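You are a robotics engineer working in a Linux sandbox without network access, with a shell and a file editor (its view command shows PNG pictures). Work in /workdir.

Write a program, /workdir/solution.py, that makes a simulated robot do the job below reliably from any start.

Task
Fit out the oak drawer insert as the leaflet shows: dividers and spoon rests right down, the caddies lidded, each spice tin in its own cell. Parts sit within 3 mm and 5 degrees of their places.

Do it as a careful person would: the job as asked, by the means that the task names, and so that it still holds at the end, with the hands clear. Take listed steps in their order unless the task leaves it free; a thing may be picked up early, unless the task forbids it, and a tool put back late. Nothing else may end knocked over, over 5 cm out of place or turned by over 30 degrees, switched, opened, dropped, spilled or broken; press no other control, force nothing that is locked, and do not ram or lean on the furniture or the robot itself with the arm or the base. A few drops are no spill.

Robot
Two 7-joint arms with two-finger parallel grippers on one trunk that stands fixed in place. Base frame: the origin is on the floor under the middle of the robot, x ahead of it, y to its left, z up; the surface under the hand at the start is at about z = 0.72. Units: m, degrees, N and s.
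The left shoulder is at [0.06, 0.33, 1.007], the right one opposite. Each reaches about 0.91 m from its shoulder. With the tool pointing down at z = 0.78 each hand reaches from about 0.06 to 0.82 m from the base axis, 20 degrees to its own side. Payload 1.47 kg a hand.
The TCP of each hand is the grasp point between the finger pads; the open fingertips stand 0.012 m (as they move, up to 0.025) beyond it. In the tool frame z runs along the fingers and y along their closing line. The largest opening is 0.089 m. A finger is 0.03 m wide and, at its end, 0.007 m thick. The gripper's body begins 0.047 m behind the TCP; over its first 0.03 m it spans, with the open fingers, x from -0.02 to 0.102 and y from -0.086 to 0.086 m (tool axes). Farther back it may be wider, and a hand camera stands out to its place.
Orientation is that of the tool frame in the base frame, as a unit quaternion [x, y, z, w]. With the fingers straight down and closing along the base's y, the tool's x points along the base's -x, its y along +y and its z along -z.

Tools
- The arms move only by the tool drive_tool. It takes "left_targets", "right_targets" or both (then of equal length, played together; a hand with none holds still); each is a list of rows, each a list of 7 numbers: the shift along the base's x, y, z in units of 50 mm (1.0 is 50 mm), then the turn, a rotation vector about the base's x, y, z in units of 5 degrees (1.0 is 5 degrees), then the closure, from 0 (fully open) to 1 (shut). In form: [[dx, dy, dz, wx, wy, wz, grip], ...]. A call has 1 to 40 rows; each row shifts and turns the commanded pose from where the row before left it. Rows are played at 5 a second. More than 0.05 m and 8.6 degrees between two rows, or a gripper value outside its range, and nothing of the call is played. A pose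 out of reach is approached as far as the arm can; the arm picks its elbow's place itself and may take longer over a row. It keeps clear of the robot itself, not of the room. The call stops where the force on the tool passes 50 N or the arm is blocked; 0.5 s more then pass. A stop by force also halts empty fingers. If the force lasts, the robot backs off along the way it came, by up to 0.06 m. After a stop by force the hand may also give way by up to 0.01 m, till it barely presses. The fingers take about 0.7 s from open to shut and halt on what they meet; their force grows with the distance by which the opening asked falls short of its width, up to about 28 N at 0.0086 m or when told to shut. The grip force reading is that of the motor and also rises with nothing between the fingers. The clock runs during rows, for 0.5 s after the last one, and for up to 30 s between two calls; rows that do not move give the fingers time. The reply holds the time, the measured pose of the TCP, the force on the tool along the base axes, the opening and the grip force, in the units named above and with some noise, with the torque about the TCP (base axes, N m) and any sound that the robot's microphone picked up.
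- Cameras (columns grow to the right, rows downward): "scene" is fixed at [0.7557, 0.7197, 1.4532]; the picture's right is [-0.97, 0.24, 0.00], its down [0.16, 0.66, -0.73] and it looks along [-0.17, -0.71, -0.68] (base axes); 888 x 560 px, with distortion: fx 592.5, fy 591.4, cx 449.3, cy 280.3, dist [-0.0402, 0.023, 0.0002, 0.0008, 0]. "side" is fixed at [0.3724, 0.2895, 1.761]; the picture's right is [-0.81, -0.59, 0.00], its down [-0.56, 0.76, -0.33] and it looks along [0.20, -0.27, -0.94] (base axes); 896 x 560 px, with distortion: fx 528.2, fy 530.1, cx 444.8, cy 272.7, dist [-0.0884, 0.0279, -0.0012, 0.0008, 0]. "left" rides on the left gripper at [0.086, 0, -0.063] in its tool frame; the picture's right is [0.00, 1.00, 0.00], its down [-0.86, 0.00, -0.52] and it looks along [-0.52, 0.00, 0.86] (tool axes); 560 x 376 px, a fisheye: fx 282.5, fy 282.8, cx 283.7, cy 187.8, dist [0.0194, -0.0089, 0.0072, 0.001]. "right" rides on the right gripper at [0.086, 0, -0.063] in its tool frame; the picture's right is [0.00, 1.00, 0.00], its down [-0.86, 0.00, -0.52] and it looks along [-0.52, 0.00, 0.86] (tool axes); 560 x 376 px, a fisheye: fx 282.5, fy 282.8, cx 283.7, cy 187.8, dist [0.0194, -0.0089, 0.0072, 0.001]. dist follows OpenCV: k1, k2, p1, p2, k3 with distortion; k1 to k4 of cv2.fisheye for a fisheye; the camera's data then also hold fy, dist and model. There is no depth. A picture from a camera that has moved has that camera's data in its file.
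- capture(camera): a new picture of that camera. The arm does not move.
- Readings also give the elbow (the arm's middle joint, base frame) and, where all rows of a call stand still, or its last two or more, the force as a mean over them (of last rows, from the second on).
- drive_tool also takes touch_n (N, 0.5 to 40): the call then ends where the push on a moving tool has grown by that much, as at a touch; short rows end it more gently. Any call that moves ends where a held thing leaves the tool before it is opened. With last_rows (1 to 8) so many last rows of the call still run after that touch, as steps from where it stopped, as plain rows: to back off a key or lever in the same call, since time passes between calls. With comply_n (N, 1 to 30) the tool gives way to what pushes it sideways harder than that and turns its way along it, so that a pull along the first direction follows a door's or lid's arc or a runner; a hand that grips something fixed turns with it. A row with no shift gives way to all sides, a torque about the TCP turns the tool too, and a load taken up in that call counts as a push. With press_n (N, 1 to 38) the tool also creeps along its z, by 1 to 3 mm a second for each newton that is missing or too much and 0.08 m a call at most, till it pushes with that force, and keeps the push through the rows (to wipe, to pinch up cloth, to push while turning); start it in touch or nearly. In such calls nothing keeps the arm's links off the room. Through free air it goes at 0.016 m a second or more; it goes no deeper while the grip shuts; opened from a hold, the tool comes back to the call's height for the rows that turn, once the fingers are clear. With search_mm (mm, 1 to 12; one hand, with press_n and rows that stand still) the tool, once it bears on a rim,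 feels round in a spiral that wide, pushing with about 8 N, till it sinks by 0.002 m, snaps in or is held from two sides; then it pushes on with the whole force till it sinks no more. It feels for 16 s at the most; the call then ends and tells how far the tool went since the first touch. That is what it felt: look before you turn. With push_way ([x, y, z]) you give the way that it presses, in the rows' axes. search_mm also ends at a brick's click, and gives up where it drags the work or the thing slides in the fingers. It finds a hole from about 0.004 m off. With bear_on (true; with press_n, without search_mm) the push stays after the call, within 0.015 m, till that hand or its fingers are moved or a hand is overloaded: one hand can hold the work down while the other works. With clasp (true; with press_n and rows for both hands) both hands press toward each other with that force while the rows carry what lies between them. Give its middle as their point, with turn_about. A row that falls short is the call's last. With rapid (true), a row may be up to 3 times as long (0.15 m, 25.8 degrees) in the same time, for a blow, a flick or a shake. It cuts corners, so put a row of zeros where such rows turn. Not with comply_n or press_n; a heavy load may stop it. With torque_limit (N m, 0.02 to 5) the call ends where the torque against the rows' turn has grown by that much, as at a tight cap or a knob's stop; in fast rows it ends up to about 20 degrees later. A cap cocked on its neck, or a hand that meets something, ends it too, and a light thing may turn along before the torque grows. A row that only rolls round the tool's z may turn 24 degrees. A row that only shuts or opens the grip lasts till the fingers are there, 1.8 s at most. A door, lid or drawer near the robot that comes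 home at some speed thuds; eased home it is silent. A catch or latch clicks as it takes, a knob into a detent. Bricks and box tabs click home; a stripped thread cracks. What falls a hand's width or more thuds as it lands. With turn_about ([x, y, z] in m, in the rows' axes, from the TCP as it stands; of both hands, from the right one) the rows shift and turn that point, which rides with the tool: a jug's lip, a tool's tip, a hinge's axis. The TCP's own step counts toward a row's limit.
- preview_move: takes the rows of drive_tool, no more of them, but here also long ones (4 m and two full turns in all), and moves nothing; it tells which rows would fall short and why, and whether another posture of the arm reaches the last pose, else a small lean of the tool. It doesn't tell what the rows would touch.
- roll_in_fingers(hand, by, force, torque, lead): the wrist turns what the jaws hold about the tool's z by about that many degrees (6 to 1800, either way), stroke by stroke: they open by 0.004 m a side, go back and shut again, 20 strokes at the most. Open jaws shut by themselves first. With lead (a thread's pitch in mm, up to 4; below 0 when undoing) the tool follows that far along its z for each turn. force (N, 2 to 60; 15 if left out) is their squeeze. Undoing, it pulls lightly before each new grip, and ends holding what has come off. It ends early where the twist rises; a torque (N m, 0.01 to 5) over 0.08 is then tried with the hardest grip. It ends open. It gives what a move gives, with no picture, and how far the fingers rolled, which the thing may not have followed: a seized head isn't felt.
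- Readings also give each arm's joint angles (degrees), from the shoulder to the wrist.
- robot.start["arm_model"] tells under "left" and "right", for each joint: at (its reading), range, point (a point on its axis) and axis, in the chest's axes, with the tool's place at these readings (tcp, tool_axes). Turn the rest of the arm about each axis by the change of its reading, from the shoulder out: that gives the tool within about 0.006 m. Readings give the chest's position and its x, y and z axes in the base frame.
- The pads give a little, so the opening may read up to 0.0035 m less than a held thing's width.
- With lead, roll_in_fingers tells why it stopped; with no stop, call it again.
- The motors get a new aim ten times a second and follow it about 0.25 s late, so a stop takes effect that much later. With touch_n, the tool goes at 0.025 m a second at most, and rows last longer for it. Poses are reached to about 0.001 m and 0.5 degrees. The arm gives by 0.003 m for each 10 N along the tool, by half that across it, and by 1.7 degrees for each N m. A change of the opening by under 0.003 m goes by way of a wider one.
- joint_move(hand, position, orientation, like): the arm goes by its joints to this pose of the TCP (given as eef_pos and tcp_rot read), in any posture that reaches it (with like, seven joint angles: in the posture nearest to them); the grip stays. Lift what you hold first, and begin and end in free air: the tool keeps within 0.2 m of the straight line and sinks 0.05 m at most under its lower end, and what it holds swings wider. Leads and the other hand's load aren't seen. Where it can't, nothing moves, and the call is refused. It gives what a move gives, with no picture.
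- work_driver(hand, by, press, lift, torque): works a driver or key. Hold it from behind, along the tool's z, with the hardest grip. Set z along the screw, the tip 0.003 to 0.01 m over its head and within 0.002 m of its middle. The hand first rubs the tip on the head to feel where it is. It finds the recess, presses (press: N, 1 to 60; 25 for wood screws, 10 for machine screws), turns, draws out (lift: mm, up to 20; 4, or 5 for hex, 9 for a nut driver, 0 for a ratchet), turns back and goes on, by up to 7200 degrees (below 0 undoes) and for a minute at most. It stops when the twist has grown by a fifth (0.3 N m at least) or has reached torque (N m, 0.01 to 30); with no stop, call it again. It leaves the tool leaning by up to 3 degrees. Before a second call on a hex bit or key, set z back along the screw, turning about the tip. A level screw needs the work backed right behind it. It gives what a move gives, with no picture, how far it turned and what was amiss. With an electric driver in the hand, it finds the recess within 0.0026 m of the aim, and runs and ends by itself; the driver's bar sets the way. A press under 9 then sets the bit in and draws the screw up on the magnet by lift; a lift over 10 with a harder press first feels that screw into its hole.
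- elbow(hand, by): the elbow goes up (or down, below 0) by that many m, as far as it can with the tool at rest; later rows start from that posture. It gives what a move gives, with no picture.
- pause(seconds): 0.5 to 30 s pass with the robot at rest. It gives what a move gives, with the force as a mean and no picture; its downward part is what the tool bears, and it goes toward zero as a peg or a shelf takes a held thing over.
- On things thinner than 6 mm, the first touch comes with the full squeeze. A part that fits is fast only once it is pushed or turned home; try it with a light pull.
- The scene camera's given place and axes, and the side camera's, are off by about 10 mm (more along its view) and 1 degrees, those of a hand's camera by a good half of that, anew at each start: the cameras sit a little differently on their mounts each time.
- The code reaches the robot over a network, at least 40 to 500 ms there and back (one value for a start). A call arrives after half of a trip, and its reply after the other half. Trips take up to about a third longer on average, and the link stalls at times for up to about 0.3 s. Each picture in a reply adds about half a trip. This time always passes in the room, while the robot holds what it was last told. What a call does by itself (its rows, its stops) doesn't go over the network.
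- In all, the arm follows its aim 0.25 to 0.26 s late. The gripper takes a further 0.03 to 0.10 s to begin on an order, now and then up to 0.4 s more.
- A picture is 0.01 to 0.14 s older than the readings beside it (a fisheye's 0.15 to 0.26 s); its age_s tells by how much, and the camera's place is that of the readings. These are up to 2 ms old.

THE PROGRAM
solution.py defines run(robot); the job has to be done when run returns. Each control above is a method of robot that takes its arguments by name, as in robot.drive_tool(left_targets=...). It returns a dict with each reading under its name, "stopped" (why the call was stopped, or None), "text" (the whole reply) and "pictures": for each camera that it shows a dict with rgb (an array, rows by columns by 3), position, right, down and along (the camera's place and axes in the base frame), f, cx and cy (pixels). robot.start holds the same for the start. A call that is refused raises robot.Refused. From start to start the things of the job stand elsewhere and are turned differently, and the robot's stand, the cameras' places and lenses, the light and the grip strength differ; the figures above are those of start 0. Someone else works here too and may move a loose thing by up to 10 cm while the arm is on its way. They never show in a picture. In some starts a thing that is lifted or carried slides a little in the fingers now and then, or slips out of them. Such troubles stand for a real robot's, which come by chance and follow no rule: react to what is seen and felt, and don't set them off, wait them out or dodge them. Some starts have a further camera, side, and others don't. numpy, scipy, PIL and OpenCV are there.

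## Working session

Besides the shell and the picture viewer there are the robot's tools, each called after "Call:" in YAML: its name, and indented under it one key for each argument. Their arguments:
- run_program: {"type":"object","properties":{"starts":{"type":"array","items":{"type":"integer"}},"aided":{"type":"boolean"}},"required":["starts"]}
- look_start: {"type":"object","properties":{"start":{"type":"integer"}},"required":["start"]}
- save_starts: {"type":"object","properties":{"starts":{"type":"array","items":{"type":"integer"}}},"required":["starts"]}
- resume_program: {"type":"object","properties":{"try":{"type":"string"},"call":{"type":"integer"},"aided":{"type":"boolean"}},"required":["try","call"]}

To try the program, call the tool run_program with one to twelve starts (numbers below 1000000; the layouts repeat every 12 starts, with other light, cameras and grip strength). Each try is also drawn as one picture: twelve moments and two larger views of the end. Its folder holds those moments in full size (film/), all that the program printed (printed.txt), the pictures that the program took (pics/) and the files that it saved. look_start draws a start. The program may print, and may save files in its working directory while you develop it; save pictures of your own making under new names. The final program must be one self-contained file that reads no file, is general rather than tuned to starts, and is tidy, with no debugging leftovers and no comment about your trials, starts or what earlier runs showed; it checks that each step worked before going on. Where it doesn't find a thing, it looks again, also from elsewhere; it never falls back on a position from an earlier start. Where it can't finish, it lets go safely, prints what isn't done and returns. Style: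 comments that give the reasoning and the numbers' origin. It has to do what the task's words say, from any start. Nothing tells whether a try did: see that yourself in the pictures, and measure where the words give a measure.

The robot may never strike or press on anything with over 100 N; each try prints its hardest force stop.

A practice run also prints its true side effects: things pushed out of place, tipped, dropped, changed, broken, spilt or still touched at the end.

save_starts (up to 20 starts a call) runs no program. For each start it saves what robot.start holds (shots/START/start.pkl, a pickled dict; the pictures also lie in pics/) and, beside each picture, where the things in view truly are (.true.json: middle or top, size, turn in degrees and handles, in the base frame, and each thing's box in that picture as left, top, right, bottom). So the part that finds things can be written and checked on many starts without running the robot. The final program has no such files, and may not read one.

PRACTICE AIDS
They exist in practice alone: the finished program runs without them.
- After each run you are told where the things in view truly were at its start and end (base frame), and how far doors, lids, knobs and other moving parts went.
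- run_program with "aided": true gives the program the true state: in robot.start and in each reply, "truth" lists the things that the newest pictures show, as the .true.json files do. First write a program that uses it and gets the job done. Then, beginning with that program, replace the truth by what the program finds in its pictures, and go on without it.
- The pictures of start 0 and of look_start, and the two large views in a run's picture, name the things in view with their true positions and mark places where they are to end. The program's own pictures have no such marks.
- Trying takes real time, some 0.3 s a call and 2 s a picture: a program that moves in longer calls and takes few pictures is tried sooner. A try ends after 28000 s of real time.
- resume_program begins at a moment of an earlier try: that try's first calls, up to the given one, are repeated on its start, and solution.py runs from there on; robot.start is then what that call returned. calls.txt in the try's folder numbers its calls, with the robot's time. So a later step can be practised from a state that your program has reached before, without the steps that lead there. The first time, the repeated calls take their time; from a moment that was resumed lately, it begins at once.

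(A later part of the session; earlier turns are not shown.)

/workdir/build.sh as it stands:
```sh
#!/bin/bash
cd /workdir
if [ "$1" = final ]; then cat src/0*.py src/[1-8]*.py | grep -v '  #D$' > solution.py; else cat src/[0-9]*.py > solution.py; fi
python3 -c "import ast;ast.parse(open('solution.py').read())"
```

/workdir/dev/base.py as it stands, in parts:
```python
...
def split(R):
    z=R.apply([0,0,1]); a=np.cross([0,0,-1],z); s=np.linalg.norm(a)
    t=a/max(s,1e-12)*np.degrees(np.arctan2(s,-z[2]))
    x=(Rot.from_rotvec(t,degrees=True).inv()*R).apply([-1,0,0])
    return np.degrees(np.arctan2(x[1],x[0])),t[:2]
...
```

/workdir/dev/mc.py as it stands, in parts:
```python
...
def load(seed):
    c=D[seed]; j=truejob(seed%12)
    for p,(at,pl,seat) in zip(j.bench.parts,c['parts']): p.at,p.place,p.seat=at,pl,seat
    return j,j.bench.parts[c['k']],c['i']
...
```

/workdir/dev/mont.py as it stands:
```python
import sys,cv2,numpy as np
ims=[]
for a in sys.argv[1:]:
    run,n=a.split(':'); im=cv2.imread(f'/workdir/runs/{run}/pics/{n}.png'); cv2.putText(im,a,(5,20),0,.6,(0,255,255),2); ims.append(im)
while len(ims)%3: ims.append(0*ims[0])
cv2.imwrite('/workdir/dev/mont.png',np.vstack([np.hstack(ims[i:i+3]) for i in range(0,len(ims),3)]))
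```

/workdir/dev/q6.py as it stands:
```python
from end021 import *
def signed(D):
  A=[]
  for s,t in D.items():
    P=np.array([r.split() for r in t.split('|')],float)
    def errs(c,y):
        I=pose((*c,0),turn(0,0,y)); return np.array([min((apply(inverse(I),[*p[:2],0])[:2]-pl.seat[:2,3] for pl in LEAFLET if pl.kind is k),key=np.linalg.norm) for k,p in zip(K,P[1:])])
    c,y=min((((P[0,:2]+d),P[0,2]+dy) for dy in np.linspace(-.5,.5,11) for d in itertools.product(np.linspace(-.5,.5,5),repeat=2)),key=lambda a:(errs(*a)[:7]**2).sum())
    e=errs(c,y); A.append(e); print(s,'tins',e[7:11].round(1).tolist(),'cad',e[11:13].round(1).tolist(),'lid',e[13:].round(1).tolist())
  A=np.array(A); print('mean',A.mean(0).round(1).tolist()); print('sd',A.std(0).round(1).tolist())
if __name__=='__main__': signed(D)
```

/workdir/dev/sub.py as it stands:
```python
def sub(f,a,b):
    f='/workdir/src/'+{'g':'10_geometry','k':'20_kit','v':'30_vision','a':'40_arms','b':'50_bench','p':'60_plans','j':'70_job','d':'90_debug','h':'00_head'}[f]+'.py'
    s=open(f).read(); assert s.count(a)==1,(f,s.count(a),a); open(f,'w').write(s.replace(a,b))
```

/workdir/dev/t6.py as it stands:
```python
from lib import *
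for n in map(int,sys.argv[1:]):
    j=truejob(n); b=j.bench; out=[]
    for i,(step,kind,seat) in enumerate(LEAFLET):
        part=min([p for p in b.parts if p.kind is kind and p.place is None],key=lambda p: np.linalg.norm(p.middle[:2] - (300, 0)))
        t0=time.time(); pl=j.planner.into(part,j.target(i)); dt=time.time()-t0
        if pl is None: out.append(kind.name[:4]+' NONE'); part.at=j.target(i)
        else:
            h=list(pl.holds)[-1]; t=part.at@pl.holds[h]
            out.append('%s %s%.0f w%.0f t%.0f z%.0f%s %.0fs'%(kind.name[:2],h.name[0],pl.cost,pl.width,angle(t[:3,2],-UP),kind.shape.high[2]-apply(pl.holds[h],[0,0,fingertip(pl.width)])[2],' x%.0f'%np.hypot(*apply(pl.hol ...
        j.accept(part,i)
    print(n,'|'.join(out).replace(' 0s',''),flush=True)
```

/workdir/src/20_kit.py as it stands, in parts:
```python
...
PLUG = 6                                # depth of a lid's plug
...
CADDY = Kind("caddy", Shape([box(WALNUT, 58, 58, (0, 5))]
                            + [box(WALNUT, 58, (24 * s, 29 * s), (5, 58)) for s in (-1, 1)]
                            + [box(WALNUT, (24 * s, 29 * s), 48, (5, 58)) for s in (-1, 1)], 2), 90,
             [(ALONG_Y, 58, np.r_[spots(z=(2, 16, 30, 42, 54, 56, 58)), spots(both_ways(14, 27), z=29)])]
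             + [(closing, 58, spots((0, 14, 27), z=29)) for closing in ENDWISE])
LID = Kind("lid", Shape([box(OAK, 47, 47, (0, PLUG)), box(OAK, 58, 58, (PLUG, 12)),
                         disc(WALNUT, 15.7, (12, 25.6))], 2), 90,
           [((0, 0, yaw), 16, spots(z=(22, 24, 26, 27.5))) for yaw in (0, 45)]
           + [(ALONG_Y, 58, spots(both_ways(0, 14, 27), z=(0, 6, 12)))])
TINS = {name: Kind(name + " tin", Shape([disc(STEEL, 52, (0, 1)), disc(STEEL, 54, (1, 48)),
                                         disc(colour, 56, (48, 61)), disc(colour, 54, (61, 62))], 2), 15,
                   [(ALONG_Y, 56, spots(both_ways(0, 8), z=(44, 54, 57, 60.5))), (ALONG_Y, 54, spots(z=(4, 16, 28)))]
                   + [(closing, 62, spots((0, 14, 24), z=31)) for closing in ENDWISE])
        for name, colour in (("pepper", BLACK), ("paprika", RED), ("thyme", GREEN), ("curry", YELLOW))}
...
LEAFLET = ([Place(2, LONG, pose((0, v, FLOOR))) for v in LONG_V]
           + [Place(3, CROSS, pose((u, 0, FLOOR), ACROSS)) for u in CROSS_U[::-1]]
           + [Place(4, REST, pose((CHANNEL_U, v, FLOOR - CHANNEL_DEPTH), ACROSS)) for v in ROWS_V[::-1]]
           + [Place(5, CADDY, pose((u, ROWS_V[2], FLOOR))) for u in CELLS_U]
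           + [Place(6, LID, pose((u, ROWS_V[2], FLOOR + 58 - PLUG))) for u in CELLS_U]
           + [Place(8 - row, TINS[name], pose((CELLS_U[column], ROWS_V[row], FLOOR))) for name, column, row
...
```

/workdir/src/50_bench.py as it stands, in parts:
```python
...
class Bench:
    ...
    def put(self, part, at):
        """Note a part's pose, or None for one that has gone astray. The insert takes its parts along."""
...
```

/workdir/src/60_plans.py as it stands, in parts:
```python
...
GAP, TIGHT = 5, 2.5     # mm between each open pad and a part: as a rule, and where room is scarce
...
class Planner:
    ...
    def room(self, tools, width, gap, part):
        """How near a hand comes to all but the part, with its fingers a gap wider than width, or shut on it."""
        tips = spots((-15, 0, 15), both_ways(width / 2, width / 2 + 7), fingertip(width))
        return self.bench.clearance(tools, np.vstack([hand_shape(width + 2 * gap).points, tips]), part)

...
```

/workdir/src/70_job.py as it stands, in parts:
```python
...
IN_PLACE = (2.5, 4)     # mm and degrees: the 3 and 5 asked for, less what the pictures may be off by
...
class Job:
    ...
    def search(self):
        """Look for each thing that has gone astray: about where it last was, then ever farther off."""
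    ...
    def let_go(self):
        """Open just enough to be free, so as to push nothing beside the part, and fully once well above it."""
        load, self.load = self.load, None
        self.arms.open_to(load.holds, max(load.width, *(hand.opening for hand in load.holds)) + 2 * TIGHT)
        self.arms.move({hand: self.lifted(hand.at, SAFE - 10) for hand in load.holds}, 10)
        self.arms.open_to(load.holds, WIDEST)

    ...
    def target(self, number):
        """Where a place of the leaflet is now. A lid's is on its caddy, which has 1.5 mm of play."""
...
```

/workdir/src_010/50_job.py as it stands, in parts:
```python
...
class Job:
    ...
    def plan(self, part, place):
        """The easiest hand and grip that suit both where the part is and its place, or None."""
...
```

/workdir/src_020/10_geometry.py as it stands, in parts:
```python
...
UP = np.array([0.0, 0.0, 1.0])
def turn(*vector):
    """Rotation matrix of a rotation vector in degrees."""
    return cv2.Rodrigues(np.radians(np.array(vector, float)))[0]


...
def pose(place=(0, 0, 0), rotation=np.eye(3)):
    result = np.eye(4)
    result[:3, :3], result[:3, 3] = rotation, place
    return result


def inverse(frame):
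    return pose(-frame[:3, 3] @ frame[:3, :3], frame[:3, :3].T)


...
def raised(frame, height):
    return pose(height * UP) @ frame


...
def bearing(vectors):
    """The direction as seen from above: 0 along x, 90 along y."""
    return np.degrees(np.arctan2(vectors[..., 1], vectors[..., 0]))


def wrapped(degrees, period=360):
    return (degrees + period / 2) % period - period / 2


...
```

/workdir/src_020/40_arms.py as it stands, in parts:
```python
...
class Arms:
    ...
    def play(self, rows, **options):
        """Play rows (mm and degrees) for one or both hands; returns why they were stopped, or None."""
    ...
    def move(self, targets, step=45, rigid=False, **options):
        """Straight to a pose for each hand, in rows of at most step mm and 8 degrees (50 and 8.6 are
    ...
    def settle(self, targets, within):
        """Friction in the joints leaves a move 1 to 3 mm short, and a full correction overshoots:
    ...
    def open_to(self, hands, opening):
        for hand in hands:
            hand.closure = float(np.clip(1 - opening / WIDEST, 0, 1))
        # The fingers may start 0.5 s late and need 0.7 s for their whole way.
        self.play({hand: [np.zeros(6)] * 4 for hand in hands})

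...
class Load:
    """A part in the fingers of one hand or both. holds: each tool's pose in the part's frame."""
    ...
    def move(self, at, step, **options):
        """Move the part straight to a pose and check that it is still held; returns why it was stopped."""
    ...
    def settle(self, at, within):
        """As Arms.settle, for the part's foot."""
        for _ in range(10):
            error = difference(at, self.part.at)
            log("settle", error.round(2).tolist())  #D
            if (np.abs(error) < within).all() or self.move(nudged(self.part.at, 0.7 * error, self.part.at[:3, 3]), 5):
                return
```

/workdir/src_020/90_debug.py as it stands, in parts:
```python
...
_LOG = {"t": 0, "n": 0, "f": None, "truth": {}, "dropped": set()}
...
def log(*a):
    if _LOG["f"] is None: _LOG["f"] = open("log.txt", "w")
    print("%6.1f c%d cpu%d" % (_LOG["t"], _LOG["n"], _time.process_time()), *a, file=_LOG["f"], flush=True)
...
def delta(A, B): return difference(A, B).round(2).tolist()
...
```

```bash
cd /workdir/dev; python3 q6.py | tail -2; cd ..; cat > dev/q8.py <<'E'
import sys,re,glob,collections,numpy as np
A=collections.defaultdict(list)
for pat in sys.argv[1:]:
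  for f in glob.glob(f'/workdir/runs/{pat}*/log.txt'):
    step=None; last=None
    for l in open(f):
        m=re.search(r'==== step (\d+) (.*)',l)
        if m: step=int(m.group(1))
        m=re.search(r' settle \[(.*?)\]',l)
        if m: s=-np.array(m.group(1).split(','),float)
        m=re.search(r'lowered (\S+) \[(.*?)\]',l)
        if m and float(m.group(1))<1.5: A[step].append(np.r_[np.array(m.group(2).split(','),float)[:3],s[:2]])
for k,v in sorted(A.items()):
    v=np.array(v); print(k,len(v),'mean',v.mean(0).round(2),'sd',v.std(0).round(2))
E
python3 dev/q8.py 019 020
```

```text
0 12 mean [-0.03 -0.12  0.28 -0.03 -0.07] sd [0.2  0.42 0.32 0.27 0.24]
1 12 mean [ 0.01  0.02  0.03  0.1  -0.13] sd [0.28 0.23 0.4  0.3  0.28]
2 12 mean [ 0.07 -0.15  0.3  -0.05 -0.02] sd [0.42 0.42 0.34 0.28 0.28]
3 12 mean [ 0.32 -0.19  0.02  0.02 -0.01] sd [0.5  0.28 0.23 0.38 0.24]
4 12 mean [ 0.37 -0.08 -0.27  0.03  0.05] sd [0.53 0.47 0.26 0.29 0.22]
5 12 mean [ 0.28 -0.05 -0.21  0.07 -0.01] sd [0.47 0.44 0.46 0.27 0.24]
6 10 mean [ 0.45 -0.11  0.07  0.01 -0.1 ] sd [0.62 0.29 0.6  0.33 0.24]
7 12 mean [ 0.43  0.19  0.18 -0.08  0.  ] sd [0.42 0.25 0.33 0.24 0.29]
8 12 mean [ 0.3   0.11  0.1   0.15 -0.24] sd [0.31 0.4  0.56 0.33 0.22]
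9 12 mean [ 0.32  0.12 -0.18  0.05  0.1 ] sd [0.57 0.7  0.34 0.29 0.22]
10 11 mean [ 0.41  0.11 -0.13 -0.02 -0.15] sd [0.36 0.55 0.37 0.27 0.33]
11 11 mean [0.73 0.16 0.21 0.07 0.06] sd [0.69 0.64 0.29 0.27 0.26]
12 10 mean [ 0.53  0.27  0.61  0.1  -0.07] sd [0.53 0.3  0.37 0.39 0.29]
13 11 mean [ 0.23  0.18  0.38  0.11 -0.04] sd [0.47 0.49 0.36 0.24 0.24]
14 10 mean [0.27 0.21 0.68 0.02 0.12] sd [0.27 0.47 0.27 0.25 0.22]Traceback (most recent call last):
  File "/workdir/dev/q6.py", line 1, in <module>
    from end021 import *
  File "/workdir/dev/end021.py", line 1, in <module>
    from lib import *
  File "/workdir/dev/lib.py", line 3, in <module>
    from mont import mont
  File "/workdir/dev/mont.py", line 6, in <module>
    cv2.imwrite('/workdir/dev/mont.png',np.vstack([np.hstack(ims[i:i+3]) for i in range(0,len(ims),3)]))
                                        ~~~~~~~~~^^^^^^^^^^^^^^^^^^^^^^^^^^^^^^^^^^^^^^^^^^^^^^^^^^^^^^
    return _nx.concatenate(arrs, 0, dtype=dtype, casting=casting)
           ~~~~~~~~~~~~~~~^^^^^^^^^^^^^^^^^^^^^^^^^^^^^^^^^^^^^^^
ValueError: need at least one array to concatenate
```

```bash
cd /workdir/dev; mv mont.py mont3.py; grep -n "mont(" *.py | head -8; ls __pycache__ | grep mont; cat lib.py | head -30
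```

```text
colours2.py:22:cv2.imwrite('view/a.png',mont([hist(H,hsv[:,1],(-10,50),(0,1)),hist(H,hsv[:,2]*255,(-10,50),(0,250)),hist(hsv[:,1],hsv[:,2]*255,(0,1),(0,250))],3,1,['H -10..50 / S','H / V 0..250','S / V']))
t13.py:15:cv2.imwrite('/workdir/view/a.png',mont(ims,4))
t2.py:10:cv2.imwrite('view/a.png',mont([overlay(V[k],[ins],[]) for k in (4,8,16,17)],2,0.85))
import sys,glob,pickle,json,time,os
sys.path.insert(0,'/workdir/dev')
from mont import mont
for _f in sorted(glob.glob('/workdir/src/[1-8]*.py')): exec(compile(open(_f).read(),_f,'exec'))
def loadpic(f):
    p=json.load(open(f[:-4]+'.json')); p['rgb']=cv2.imread(f)[:,:,::-1].copy(); return p
KD={'oak drawer insert':INSERT,'long divider':LONG,'cross divider':CROSS,'spoon rest':REST,'walnut caddy':CADDY,'caddy lid':LID,**{k+' tin':v for k,v in TINS.items()}}
SH={k:v.shape for k,v in KD.items()}; KN={v.name:v for v in KD.values()}
VERB=[0]
def log(*a):
    if VERB[0]: print(*a)
def log_reply(r): pass
def delta(A, B): return np.r_[A[:3, 3] - B[:3, 3], turn_vector(A[:3, :3] @ B[:3, :3].T)].round(2).tolist()
def truth(n):
    T={}
    for f in glob.glob(f'/workdir/shots/{n%12}/pics/*.true.json'):
        for t in json.load(open(f))['things']: T[(t['name'],tuple(t['centre']))]=t
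    return [Thing(SH[t['name']],pose([t['centre'][0]*1e3,t['centre'][1]*1e3,t['foot_top_z'][0]*1e3],turn(0,0,t['yaw'])),t['name']) for t in T.values()]
def survey_files(n): return [x for x in sorted(glob.glob(f'/workdir/runs/007_start{n}/pics/*.png')) if '000_' not in x]
MOUNT=pose([86.4,0,-63.6],Rotation.from_matrix(np.array([[0,1,0],[-.8563,0,-.5165],[-.5165,0,.8563]]).T).as_matrix())
class FakeHand:
    def __init__(s,n): s.name=n; s.opening=88.9; s.mount_error=np.eye(4); s.white=np.ones(3)
def mkview(f,h,opening=88.9):
    p=loadpic(f); h.opening=opening
    h.at=pose(np.array(p['position'])*1e3,Rotation.from_matrix(np.array([p['right'],p['down'],p['along']]).T).as_matrix())@inverse(MOUNT)
    return View(p,h)
def survey(n):
    H={k:FakeHand(k) for k in ('left','right')}
    return H,[mkview(f,H['right' if 'right' in f else 'left']) for f in survey_files(n)]
def yaw(T): return np.degrees(np.arctan2(T[1,0],T[0,0]))ls: cannot access '__pycache__': No such file or directory
```

```bash
cd /workdir/dev; cat > mont.py <<'E'
import cv2,numpy as np
def mont(ims,cols,scale=1,labels=None):
    ims=[cv2.resize(im,None,fx=scale,fy=scale) for im in ims]
    for im,t in zip(ims,labels or []): cv2.putText(im,str(t),(5,20),0,.6,(0,255,255),2)
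    while len(ims)%cols: ims.append(0*ims[0])
    return np.vstack([np.hstack(ims[i:i+cols]) for i in range(0,len(ims),cols)])
E
python3 q6.py | tail -14
```

```text
91 tins [[-0.3, -0.1], [0.3, 0.9], [0.3, 2.3], [0.2, 1.2]] cad [[-1.5, 1.4], [0.4, 0.7]] lid [[-2.6, 2.3], [0.4, 0.7]]
92 tins [[-0.9, 0.2], [-0.6, 0.6], [-0.6, 0.9], [-0.2, 0.3]] cad [[-0.3, 0.5], [-2.0, 0.8]] lid [[-1.2, -0.6], [-2.1, 1.7]]
93 tins [[0.2, -0.4], [-0.8, 1.9], [-0.5, -0.5], [-0.4, 0.8]] cad [[-0.2, 0.7], [-0.1, 1.1]] lid [[0.8, 0.8], [1.0, 0.1]]
94 tins [[1.1, 1.8], [0.4, -0.4], [1.0, 0.6], [-0.8, 0.3]] cad [[0.4, -0.1], [-1.5, 1.6]] lid [[-0.6, -0.1], [-1.5, 1.6]]
95 tins [[-0.0, 0.5], [0.8, 0.3], [-0.2, -0.4], [0.8, 0.4]] cad [[-1.0, 0.5], [0.9, 0.2]] lid [[-2.0, 0.7], [0.0, 1.3]]
96 tins [[-1.2, 0.3], [-1.0, 0.1], [-0.4, 0.4], [-0.2, 0.2]] cad [[-1.2, 1.4], [-2.3, 1.9]] lid [[-1.2, 1.4], [-2.3, 1.9]]
97 tins [[-0.6, -0.7], [-0.3, 0.2], [-0.9, -0.2], [-0.4, -0.3]] cad [[-0.5, -0.2], [-0.1, 0.6]] lid [[-1.6, 0.7], [-1.1, 0.5]]
98 tins [[-0.2, 0.3], [0.8, 0.4], [-0.4, 1.2], [0.8, 0.4]] cad [[1.6, 1.6], [-1.1, 0.1]] lid [[1.6, 1.6], [-0.9, -0.9]]
99 tins [[0.8, -0.6], [-0.1, -1.2], [1.2, 0.1], [0.3, -0.5]] cad [[0.5, 0.6], [0.6, -1.1]] lid [[-0.5, 0.7], [0.6, -1.1]]
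100 tins [[-0.2, 0.9], [0.1, -0.1], [0.2, -1.1], [0.3, -1.2]] cad [[0.0, 0.1], [0.2, 0.0]] lid [[1.0, 0.3], [1.1, 0.3]]
101 tins [[-0.0, -0.3], [-0.7, 1.3], [-1.4, -0.0], [0.0, 0.8]] cad [[0.1, 1.3], [-0.0, -1.1]] lid [[0.1, 1.3], [-0.0, -1.1]]
102 tins [[-1.9, 0.1], [-0.4, -0.2], [-1.1, -0.5], [-1.6, -0.6]] cad [[-1.6, 0.6], [-2.1, 1.5]] lid [[-1.5, 1.6], [-3.0, 1.6]]
mean [[-0.0, -0.1], [-0.0, -0.1], [0.2, 0.2], [-0.0, 0.1], [-0.1, -0.1], [0.0, 0.1], [-0.0, -0.0], [-0.3, 0.2], [-0.1, 0.3], [-0.2, 0.2], [-0.1, 0.2], [-0.3, 0.7], [-0.6, 0.5], [-0.6, 0.9], [-0.7, 0.6]]
sd [[0.2, 0.4], [0.4, 0.3], [0.4, 0.3], [0.3, 0.4], [0.3, 0.6], [0.4, 0.4], [0.3, 0.6], [0.8, 0.7], [0.6, 0.8], [0.7, 0.9], [0.7, 0.7], [0.9, 0.6], [1.1, 0.9], [1.2, 0.8], [1.3, 1.1]]
```

```bash
cd /workdir; cat > dev/q9.py <<'E'
import sys,re,glob,collections,numpy as np
A=collections.defaultdict(collections.Counter)
for pat in sys.argv[1:]:
  for f in sorted(glob.glob(f'/workdir/runs/{pat}*/log.txt')):
    step=None; n=0
    for l in open(f):
        m=re.search(r'==== (step|inspect) (\d+) ?(.*)',l)
        if m:
            if step and n: 
                A[step][n]+=1
                if n>1 and step in('lid','caddy'): print(f,t,step,n)
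            step=m.group(3).split()[-1] if m.group(1)=='step' else None; n=0; t=l[:14]
        if 'hand fit' in l: n+=1
for k,v in A.items(): print(k,dict(v))
E
python3 dev/q9.py 015 016 017 018 019 020; grep -h MISHAP runs/0{17,18,19,20}*/log.txt | sed 's/.*MISHAP//' | sort | uniq -c | sort -rn
```

```text
/workdir/runs/015_start27/log.txt  916.0 c507 cp lid 2
/workdir/runs/015_start28/log.txt  884.4 c522 cp lid 2
/workdir/runs/018_start59/log.txt 1600.1 c849 cp lid 4
/workdir/runs/018_start59/log.txt 1693.4 c902 cp lid 4
/workdir/runs/018_start59/log.txt 1791.6 c966 cp lid 4
/workdir/runs/018_start59/log.txt 1874.6 c1016 c lid 4
/workdir/runs/018_start59/log.txt 1967.5 c1076 c lid 4
/workdir/runs/018_start59/log.txt 2049.5 c1126 c lid 4
/workdir/runs/018_start59/log.txt 2137.2 c1181 c lid 4
/workdir/runs/018_start59/log.txt 2218.6 c1230 c lid 4
/workdir/runs/018_start59/log.txt 2329.0 c1299 c lid 4
/workdir/runs/018_start59/log.txt 2420.9 c1347 c lid 4
/workdir/runs/019_start72/log.txt 1093.6 c634 cp lid 4
divider {1: 123, 6: 1, 2: 6, 8: 11}
rest {1: 154, 4: 13}
caddy {1: 102}
lid {1: 101, 2: 2, 4: 11}
tin {1: 194}
    156  dropped on purpose
     23  no grip suits the spoon rest
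     12  the lid isn't to be found
     12  the cross divider doesn't go down
     11  the spoon rest doesn't go down
     11  the lid doesn't go down
      9  the pepper tin isn't where it was
      8  the paprika tin isn't to be found
      8  the insert isn't where it was
      7  no grip suits the cross divider
      6  the paprika tin has left the fingers
      6  the lid has left the fingers
      6  the cross divider has left the fingers
      4  the caddy isn't where it was
      3  the spoon rest has left the fingers
      3  the fingers didn't get the lid
      3  the curry tin has left the fingers
      3  the caddy has left the fingers
      2  the thyme tin isn't where it was
      2  the pepper tin has left the fingers
      2  the fingers met something by the long divider
      2  a move didn't arrive (stopped in row 4 (right hand): the arm was blocked (forearm on something outside); the commanded pose is now the measured one)
      1  the spoon rest isn't where it was
      1  the long divider has left the fingers
      1  the fingers met something by the paprika tin
      1  the fingers met something by the caddy
      1  the fingers didn't get the pepper tin
      1  the cross divider isn't where it was
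      1  a move didn't arrive (stopped in row 6 (right hand): the arm was blocked (forearm on something outside); the commanded pose is now the measured one)
```

```bash
cd /workdir; awk '$1>1090 && $1<1300' runs/019_start72/log.txt | grep -v "  >\|settle\|candidate" | cut -c1-200 | head -70
```

```text
1093.6 c634 cpu159 confirm insert 0.78 [-0.34, 0.2, 0.11, -0.0, -0.0, 0.07]
1093.6 c634 cpu159 measure caddy 0.61 [0.37, 0.33, 0.26, 0.31, -0.18, 0.02]
1093.6 c634 cpu159 accept caddy [1.45 0.39] [-1.2  1.   0.3]
1093.6 c634 cpu159 measure caddy 0.61 [0.25, 0.12, 0.27, -0.21, 0.04, 0.03]
1093.6 c634 cpu159 accept caddy [1.47 0.3 ] [-1.   0.9  0.3]
1093.6 c634 cpu159 ==== step 9 lid
1093.6 c634 cpu159 accept lid [251.25  11.67] [ 196.3 -143.3  -63.8]
1093.6 c634 cpu160 plan lid 11.1 16 {'right': (array([ -3.,  -1., -15.]), array([ 0.,  4., 42.]))}
1107.8 c641 cpu160 confirm lid 0.65 [-0.2, -0.01, -0.1, -0.0, -0.0, -0.01]
1121.7 c650 cpu160 NUDGE 593.5 -6.4 719.8 yaw -106.6 tilt 0.0
1125.7 c653 cpu160   truth caddy lid (0.616, -0.105, 0.82) -104.0 0
1125.7 c653 cpu160 confirm insert 0.42 [-7.93, 0.65, -0.01, 0.0, 0.0, 2.48]
1125.7 c653 cpu160 hand fit 0.64 1.0 [-0.5  0.   0.6 -0.   0.2 -0.4]
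1132.0 c657 cpu160 lowered True 6.27 [1.12, -0.08, 6.13, 0.03, -0.21, 0.16] [array([-0.2,  0.2,  0.9])]
1133.7 c658 cpu160 lowered True 6.19 [0.56, 0.11, 6.0, -0.08, 0.26, -0.33] [array([-0.1,  0.2,  1.3])]
1135.8 c661 cpu160   truth caddy lid (0.632, -0.109, 0.821) -104.0 1
1135.8 c661 cpu160 confirm insert 0.54 [-5.52, 1.43, -0.09, -0.0, 0.0, 0.03]
1135.8 c661 cpu160 hand fit 0.57 5.1 [ 2.9  0.  -1.8  0.   3.8 -0.3]
1144.8 c669 cpu160 lowered True 8.14 [0.91, 0.48, 8.01, -0.21, 0.01, -0.0] [array([ 0.4,  0.3, -0.8])]
1146.6 c670 cpu160 lowered True 8.24 [0.37, 0.02, 8.03, -0.03, -0.36, 0.03] [array([-1.1, -0.7,  0.9])]
1148.5 c673 cpu161   truth caddy lid (0.626, -0.108, 0.818) -104.0 2
1148.5 c673 cpu161 confirm insert 0.52 [0.5, -0.47, -0.01, 0.0, 0.0, 0.1]
1148.5 c673 cpu161 hand fit 0.52 2.5 [-1.2 -0.   1.6  0.  -1.1  0.1]
1152.3 c675 cpu161 lowered True 6.01 [0.75, 0.39, 5.92, -0.06, -0.12, -0.23] [array([-0.1,  0.9,  1.4])]
1154.2 c676 cpu161 lowered True 4.73 [-0.54, 0.38, 4.62, -0.11, -0.12, 0.22] [array([-0.7,  0.1,  1. ])]
1156.1 c677 cpu161 lowered True 4.65 [-0.33, 0.5, 4.61, -0.05, -0.01, -0.23] [array([-0.1, -0.4,  0.8])]
1158.2 c680 cpu161   truth walnut caddy (0.618, -0.105, 0.761) -104.0 0
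1158.2 c680 cpu161   truth caddy lid (0.627, -0.108, 0.821) -104.0 8
1158.2 c680 cpu161 confirm insert 0.5 [-0.31, 0.29, 0.01, 0.0, 0.0, -0.03]
1158.2 c680 cpu161 hand fit 0.44 1.9 [-0.4 -0.1 -0.9  0.  -1.3  1.2]
1162.2 c682 cpu161 lowered True 5.63 [0.75, 0.11, 5.56, -0.02, -0.14, 0.08] [array([ 0.6, -0.1,  1.2])]
1163.9 c683 cpu161 lowered True 5.59 [0.54, -0.07, 5.46, -0.14, -0.13, 0.07] [array([-0.1, -0.6,  1.3])]
1165.2 c684 cpu161 MISHAP the lid doesn't go down
1182.5 c691 cpu161 ==== step 9 lid
1182.5 c691 cpu161 accept lid [317.36  11.38] [-309.    34.2  -63.6]
1182.5 c691 cpu162 plan lid 10.7 16 {'right': (array([42., -5.,  6.]), array([-2., -2., 43.]))}
1188.5 c696 cpu162   truth caddy lid (0.335, 0.002, 0.733) -2.0 0
1188.5 c696 cpu162 confirm lid 0.69 [-0.36, -1.14, -0.14, 0.0, 0.0, 1.22]
1204.1 c705 cpu162   truth caddy lid (0.626, -0.108, 0.819) -14.0 1
1204.1 c705 cpu162 confirm insert 0.66 [-8.07, 2.37, 0.09, 0.0, 0.0, -0.58]
1204.1 c705 cpu162 hand fit 0.64 0.8 [-0.7 -0.   0.4  0.  -0.2 -0.1]
1208.9 c708 cpu162 lowered True 4.26 [0.72, -0.6, 4.22, -0.03, -0.08, 0.11] [array([-1. ,  0.3, -0.2])]
1211.1 c709 cpu162 lowered True -0.31 [-0.08, 0.1, -0.38, -0.06, -0.1, -0.36] [array([-0.1,  0.6,  1.8])]
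1216.8 c714 cpu162   truth walnut caddy (0.618, -0.105, 0.761) -105.0 0
1216.8 c714 cpu162   truth caddy lid (0.618, -0.105, 0.797) -15.0 0
1216.8 c714 cpu162 measure lid 0.65 [0.5, -0.27, -0.0, 0.0, -0.0, 0.16]
1216.8 c714 cpu162 accept lid [0.57 0.16] [ 0.6 -0.1 -0. ]
1216.8 c714 cpu162 ==== step 10 lid
1216.8 c714 cpu162 accept lid [271.87   2.31] [-183.5 -190.2  -63.6]
1216.8 c714 cpu163 plan lid 10.5 16 {'right': (array([-12.,  -2.,  -8.]), array([ 0.,  2., 41.]))}
1223.2 c719 cpu163 confirm lid 0.69 [0.08, -0.02, -0.13, -0.0, -0.0, -0.23]
1235.9 c726 cpu163 DROP lid 0.22
1238.8 c728 cpu163 MISHAP dropped on purpose
1243.5 c731 cpu163 search lid [ 704. -341.  837.]
1247.7 c734 cpu163   truth caddy lid (0.705, -0.347, 0.733) -103.0 0
1264.9 c747 cpu165 proposals lid 65
1264.9 c747 cpu167 hunt 10 lid 0.66 705.1 -347.4 720.0 yaw 77.2 tilt 0.0
1264.9 c747 cpu167 fallen lid 0.66 705.1 -347.4 720.0 yaw 77.2 tilt 0.0
1264.9 c747 cpu167 confirm paprika tin 0.66 [0.22, -0.17, 0.04, 0.0, 0.0, 0.12]
1264.9 c747 cpu167 ==== step 10 lid
1264.9 c747 cpu167 accept lid [214.11   1.93] [-143.2 -145.8  -63.9]
1264.9 c747 cpu168 plan lid 10.5 16 {'right': (array([-13.,  -2.,  -8.]), array([ 0.,  2., 41.]))}
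1276.9 c752 cpu168 confirm lid 0.69 [-0.31, 0.06, -0.07, -0.0, -0.0, -0.2]
1292.1 c761 cpu168   truth caddy lid (0.6, -0.171, 0.84) -104.0 0
1292.1 c761 cpu168 confirm insert 0.73 [-1.21, -0.05, -0.24, 0.0, -0.0, 0.56]
1292.1 c761 cpu168 hand fit 0.64 1.1 [-0.5  0.   0.7 -0.   0.  -0.5]
1299.7 c765 cpu168 lowered True -0.23 [-0.31, -0.03, -0.36, -0.09, 0.16, -0.03] [array([ 0.5, -1. ,  0.4])]
```

```bash
cd /workdir; cp -r src src_021; cd dev; cat > e30.py <<'E'
from sub import sub
sub('j','''IN_PLACE = (2.5, 4)     # mm and degrees: the 3 and 5 asked for, less what the pictures may be off by''',
'''IN_PLACE = (2.3, 4)     # mm and degrees: the 3 and 5 asked for, less what the pictures may be off by''')
sub('j','''        roomy = self.planner.room(np.array(list(tools.values())), plan.width, GAP, part).min() > 1
        arms.open_to(hands, plan.width + 2 * (GAP if roomy else TIGHT))
''','''        arms.open_to(hands, self.planner.opening(tools.values(), plan.width, part))
''')
sub('p','''    def cost(self, hand, tools, width, gap, part=None):''','''    def opening(self, tools, width, part):
        """How wide fingers at these tool poses can open about a part without pushing anything beside it."""
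        return width + 2 * (GAP if self.room(np.array(list(tools)), width, GAP, part).min() > 1 else TIGHT)

    def cost(self, hand, tools, width, gap, part=None):''')
sub('j','''        """Open just enough to be free, so as to push nothing beside the part, and fully once well above it."""
        load, self.load = self.load, None
        self.arms.open_to(load.holds, max(load.width, *(hand.opening for hand in load.holds)) + 2 * TIGHT)
''','''        """Open enough to be free, and fully once well above the part."""
        load, self.load = self.load, None
        width = max(load.width, *(round(hand.opening) for hand in load.holds))
        self.arms.open_to(load.holds, self.planner.opening((hand.at for hand in load.holds), width, load.part))
''')
sub('j','''        """Where a place of the leaflet is now. A lid's is on its caddy, which has 1.5 mm of play."""
        seat = LEAFLET[number].seat
        if LEAFLET[number].kind is LID:
            caddies = [part.seat for part in self.bench.parts if part.kind is CADDY]
            caddy = min(caddies, key=lambda other: np.linalg.norm((other - seat)[:2, 3]))
            seat = pose((*caddy[:2, 3], seat[2, 3]), turn(0, 0, bearing(caddy[:3, 0])))
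        return self.bench.insert.at @ seat
''','''        """Where a place of the leaflet is now."""
        return self.bench.insert.at @ LEAFLET[number].seat

    def caddy_under(self, number):
        """The caddy that the lid of a place goes on."""
        caddies = [part for part in self.bench.parts if part.kind is CADDY]
        return min(caddies, key=lambda caddy: np.linalg.norm((caddy.seat - LEAFLET[number].seat)[:2, 3]))

    def way_in(self, number):
        """Where a part goes down into a place: a lid has to follow its caddy, which has 1.5 mm of play."""
        if LEAFLET[number].kind is not LID:
            return self.target(number)
        caddy, height = self.caddy_under(number).seat, LEAFLET[number].seat[2, 3]
        return self.bench.insert.at @ pose((*caddy[:2, 3], height), turn(0, 0, wrapped(bearing(caddy[:3, 0]), 90)))
''')
sub('j','''        if np.less(mismatch, IN_PLACE).all():
            part.place, part.seat = number, inverse(self.bench.insert.at) @ part.at
        return part.place == number
''','''        seat = inverse(self.bench.insert.at) @ part.at
        if np.less(mismatch, IN_PLACE).all():
            part.place, part.seat = number, seat
        # A lid on the rim would be 6 mm too high or 7 degrees askew; one that is in tells where its caddy is.
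        if part.kind is LID and np.less(mismatch, 4.5).all():
            self.caddy_under(number).seat = seat @ pose((PLUG - 58) * UP)
        return part.place == number
''')
sub('j','''        # Little guides a tin or a caddy (3.5 and 1.5 mm of play): it is centred once more just over the floor.
        if part.kind in (CADDY, *TINS.values()) and not load.move(raised(place, 4), 1.5, touch_n=5):
            load.settle(raised(place, 3), (0.5, 0.5, 1.5, 0.8, 0.8, 5))
''','')
sub('j','''            place = self.target(number) @ turned
''','''            place = self.way_in(number) @ turned
''')
sub('j','''        hands = list(self.load.holds)
        self.let_go()
        bench.put(part, place)
''','''        place, hands = self.target(number) @ turned, list(self.load.holds)
        # The way down wanders by up to 1.6 mm, and little guides a tin (3.5 mm of play) or a caddy:
        # they are slid to the middle of their cells. A lid takes its caddy along.
        if part.kind in (CADDY, LID, *TINS.values()):
            self.load.settle(raised(place, (part.at - place)[2, 3]), (0.4, 0.4, 1.5, 0.8, 0.8, 1))
        self.let_go()
        bench.put(part, place)
''')
sub('d','''DROPS = [((0,1),.2),((2,3),.3),((7,8),.4),((9,10),.3),((11,12,13,14),.6)]
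LANE = 1.0
NUDGE = 0.5''','''DROPS = []
LANE = 0.0
NUDGE = 0.0''')
E
python3 e30.py; cd ..; grep -n "def wrapped" -A4 src/10_geometry.py; grep -n "def raised" -A4 src/10_geometry.py; ./build.sh; awk 'length>120' src/[0-8]*.py | grep -v '#D$'
```

```text
70:def wrapped(degrees, period=360):
71-    return (degrees + period / 2) % period - period / 2
72-
73-
74-def spread(low, high, pitch):
53:def raised(frame, height):
54-    return pose(height * UP) @ frame
55-
56-
57-def unit(vectors):
```

```bash
cd /workdir; cat >> src/90_debug.py <<'E'
SKEW = 0.12
_settle = Load.settle
def _skewed(self, at, within):
    rng = _LOG["rng"]
    if within[0] == 0.4 and id(self.part) not in _LOG["dropped"]:
        _LOG["dropped"].add(id(self.part))
        if rng.uniform() < SKEW:
            d = _LOG["job"].bench.insert.at[:3, :3] @ np.r_[rng.choice((-1, 1), 2) * (2.4 if "tin" in self.part.name else 2.1), 0]
            log("SKEW", self.part.name, d.round(1)); at = pose(d) @ at
    _settle(self, at, within)
    if within[0] == 0.4: log("centred", delta(self.part.at, at), [h.force for h in self.holds])
Load.settle = _skewed
E
./build.sh; cd dev; timeout 500 python3 t6.py 0 2>&1 | tail -3
```

```text
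0 lo r18 w8 t15 z19|lo r31 w8 t20 z19|cr l6 w8 t0 z22 4s|cr l6 w8 t0 z22 1s|sp l7 w20 t0 z30 4s|sp l6 w20 t0 z30 2s|sp l8 w20 t22 z13 1s|ca r11 w58 t0 z10 2s|ca r11 w58 t0 z10 1s|li r11 w16 t15 z7 1s|li r11 w16 t8 z10|pe r9 w56 t0 z13 6s|pa r10 w56 t0 z13 x8 7s|th r9 w56 t0 z13 6s|cu r9 w56 t0 z13 6s
```

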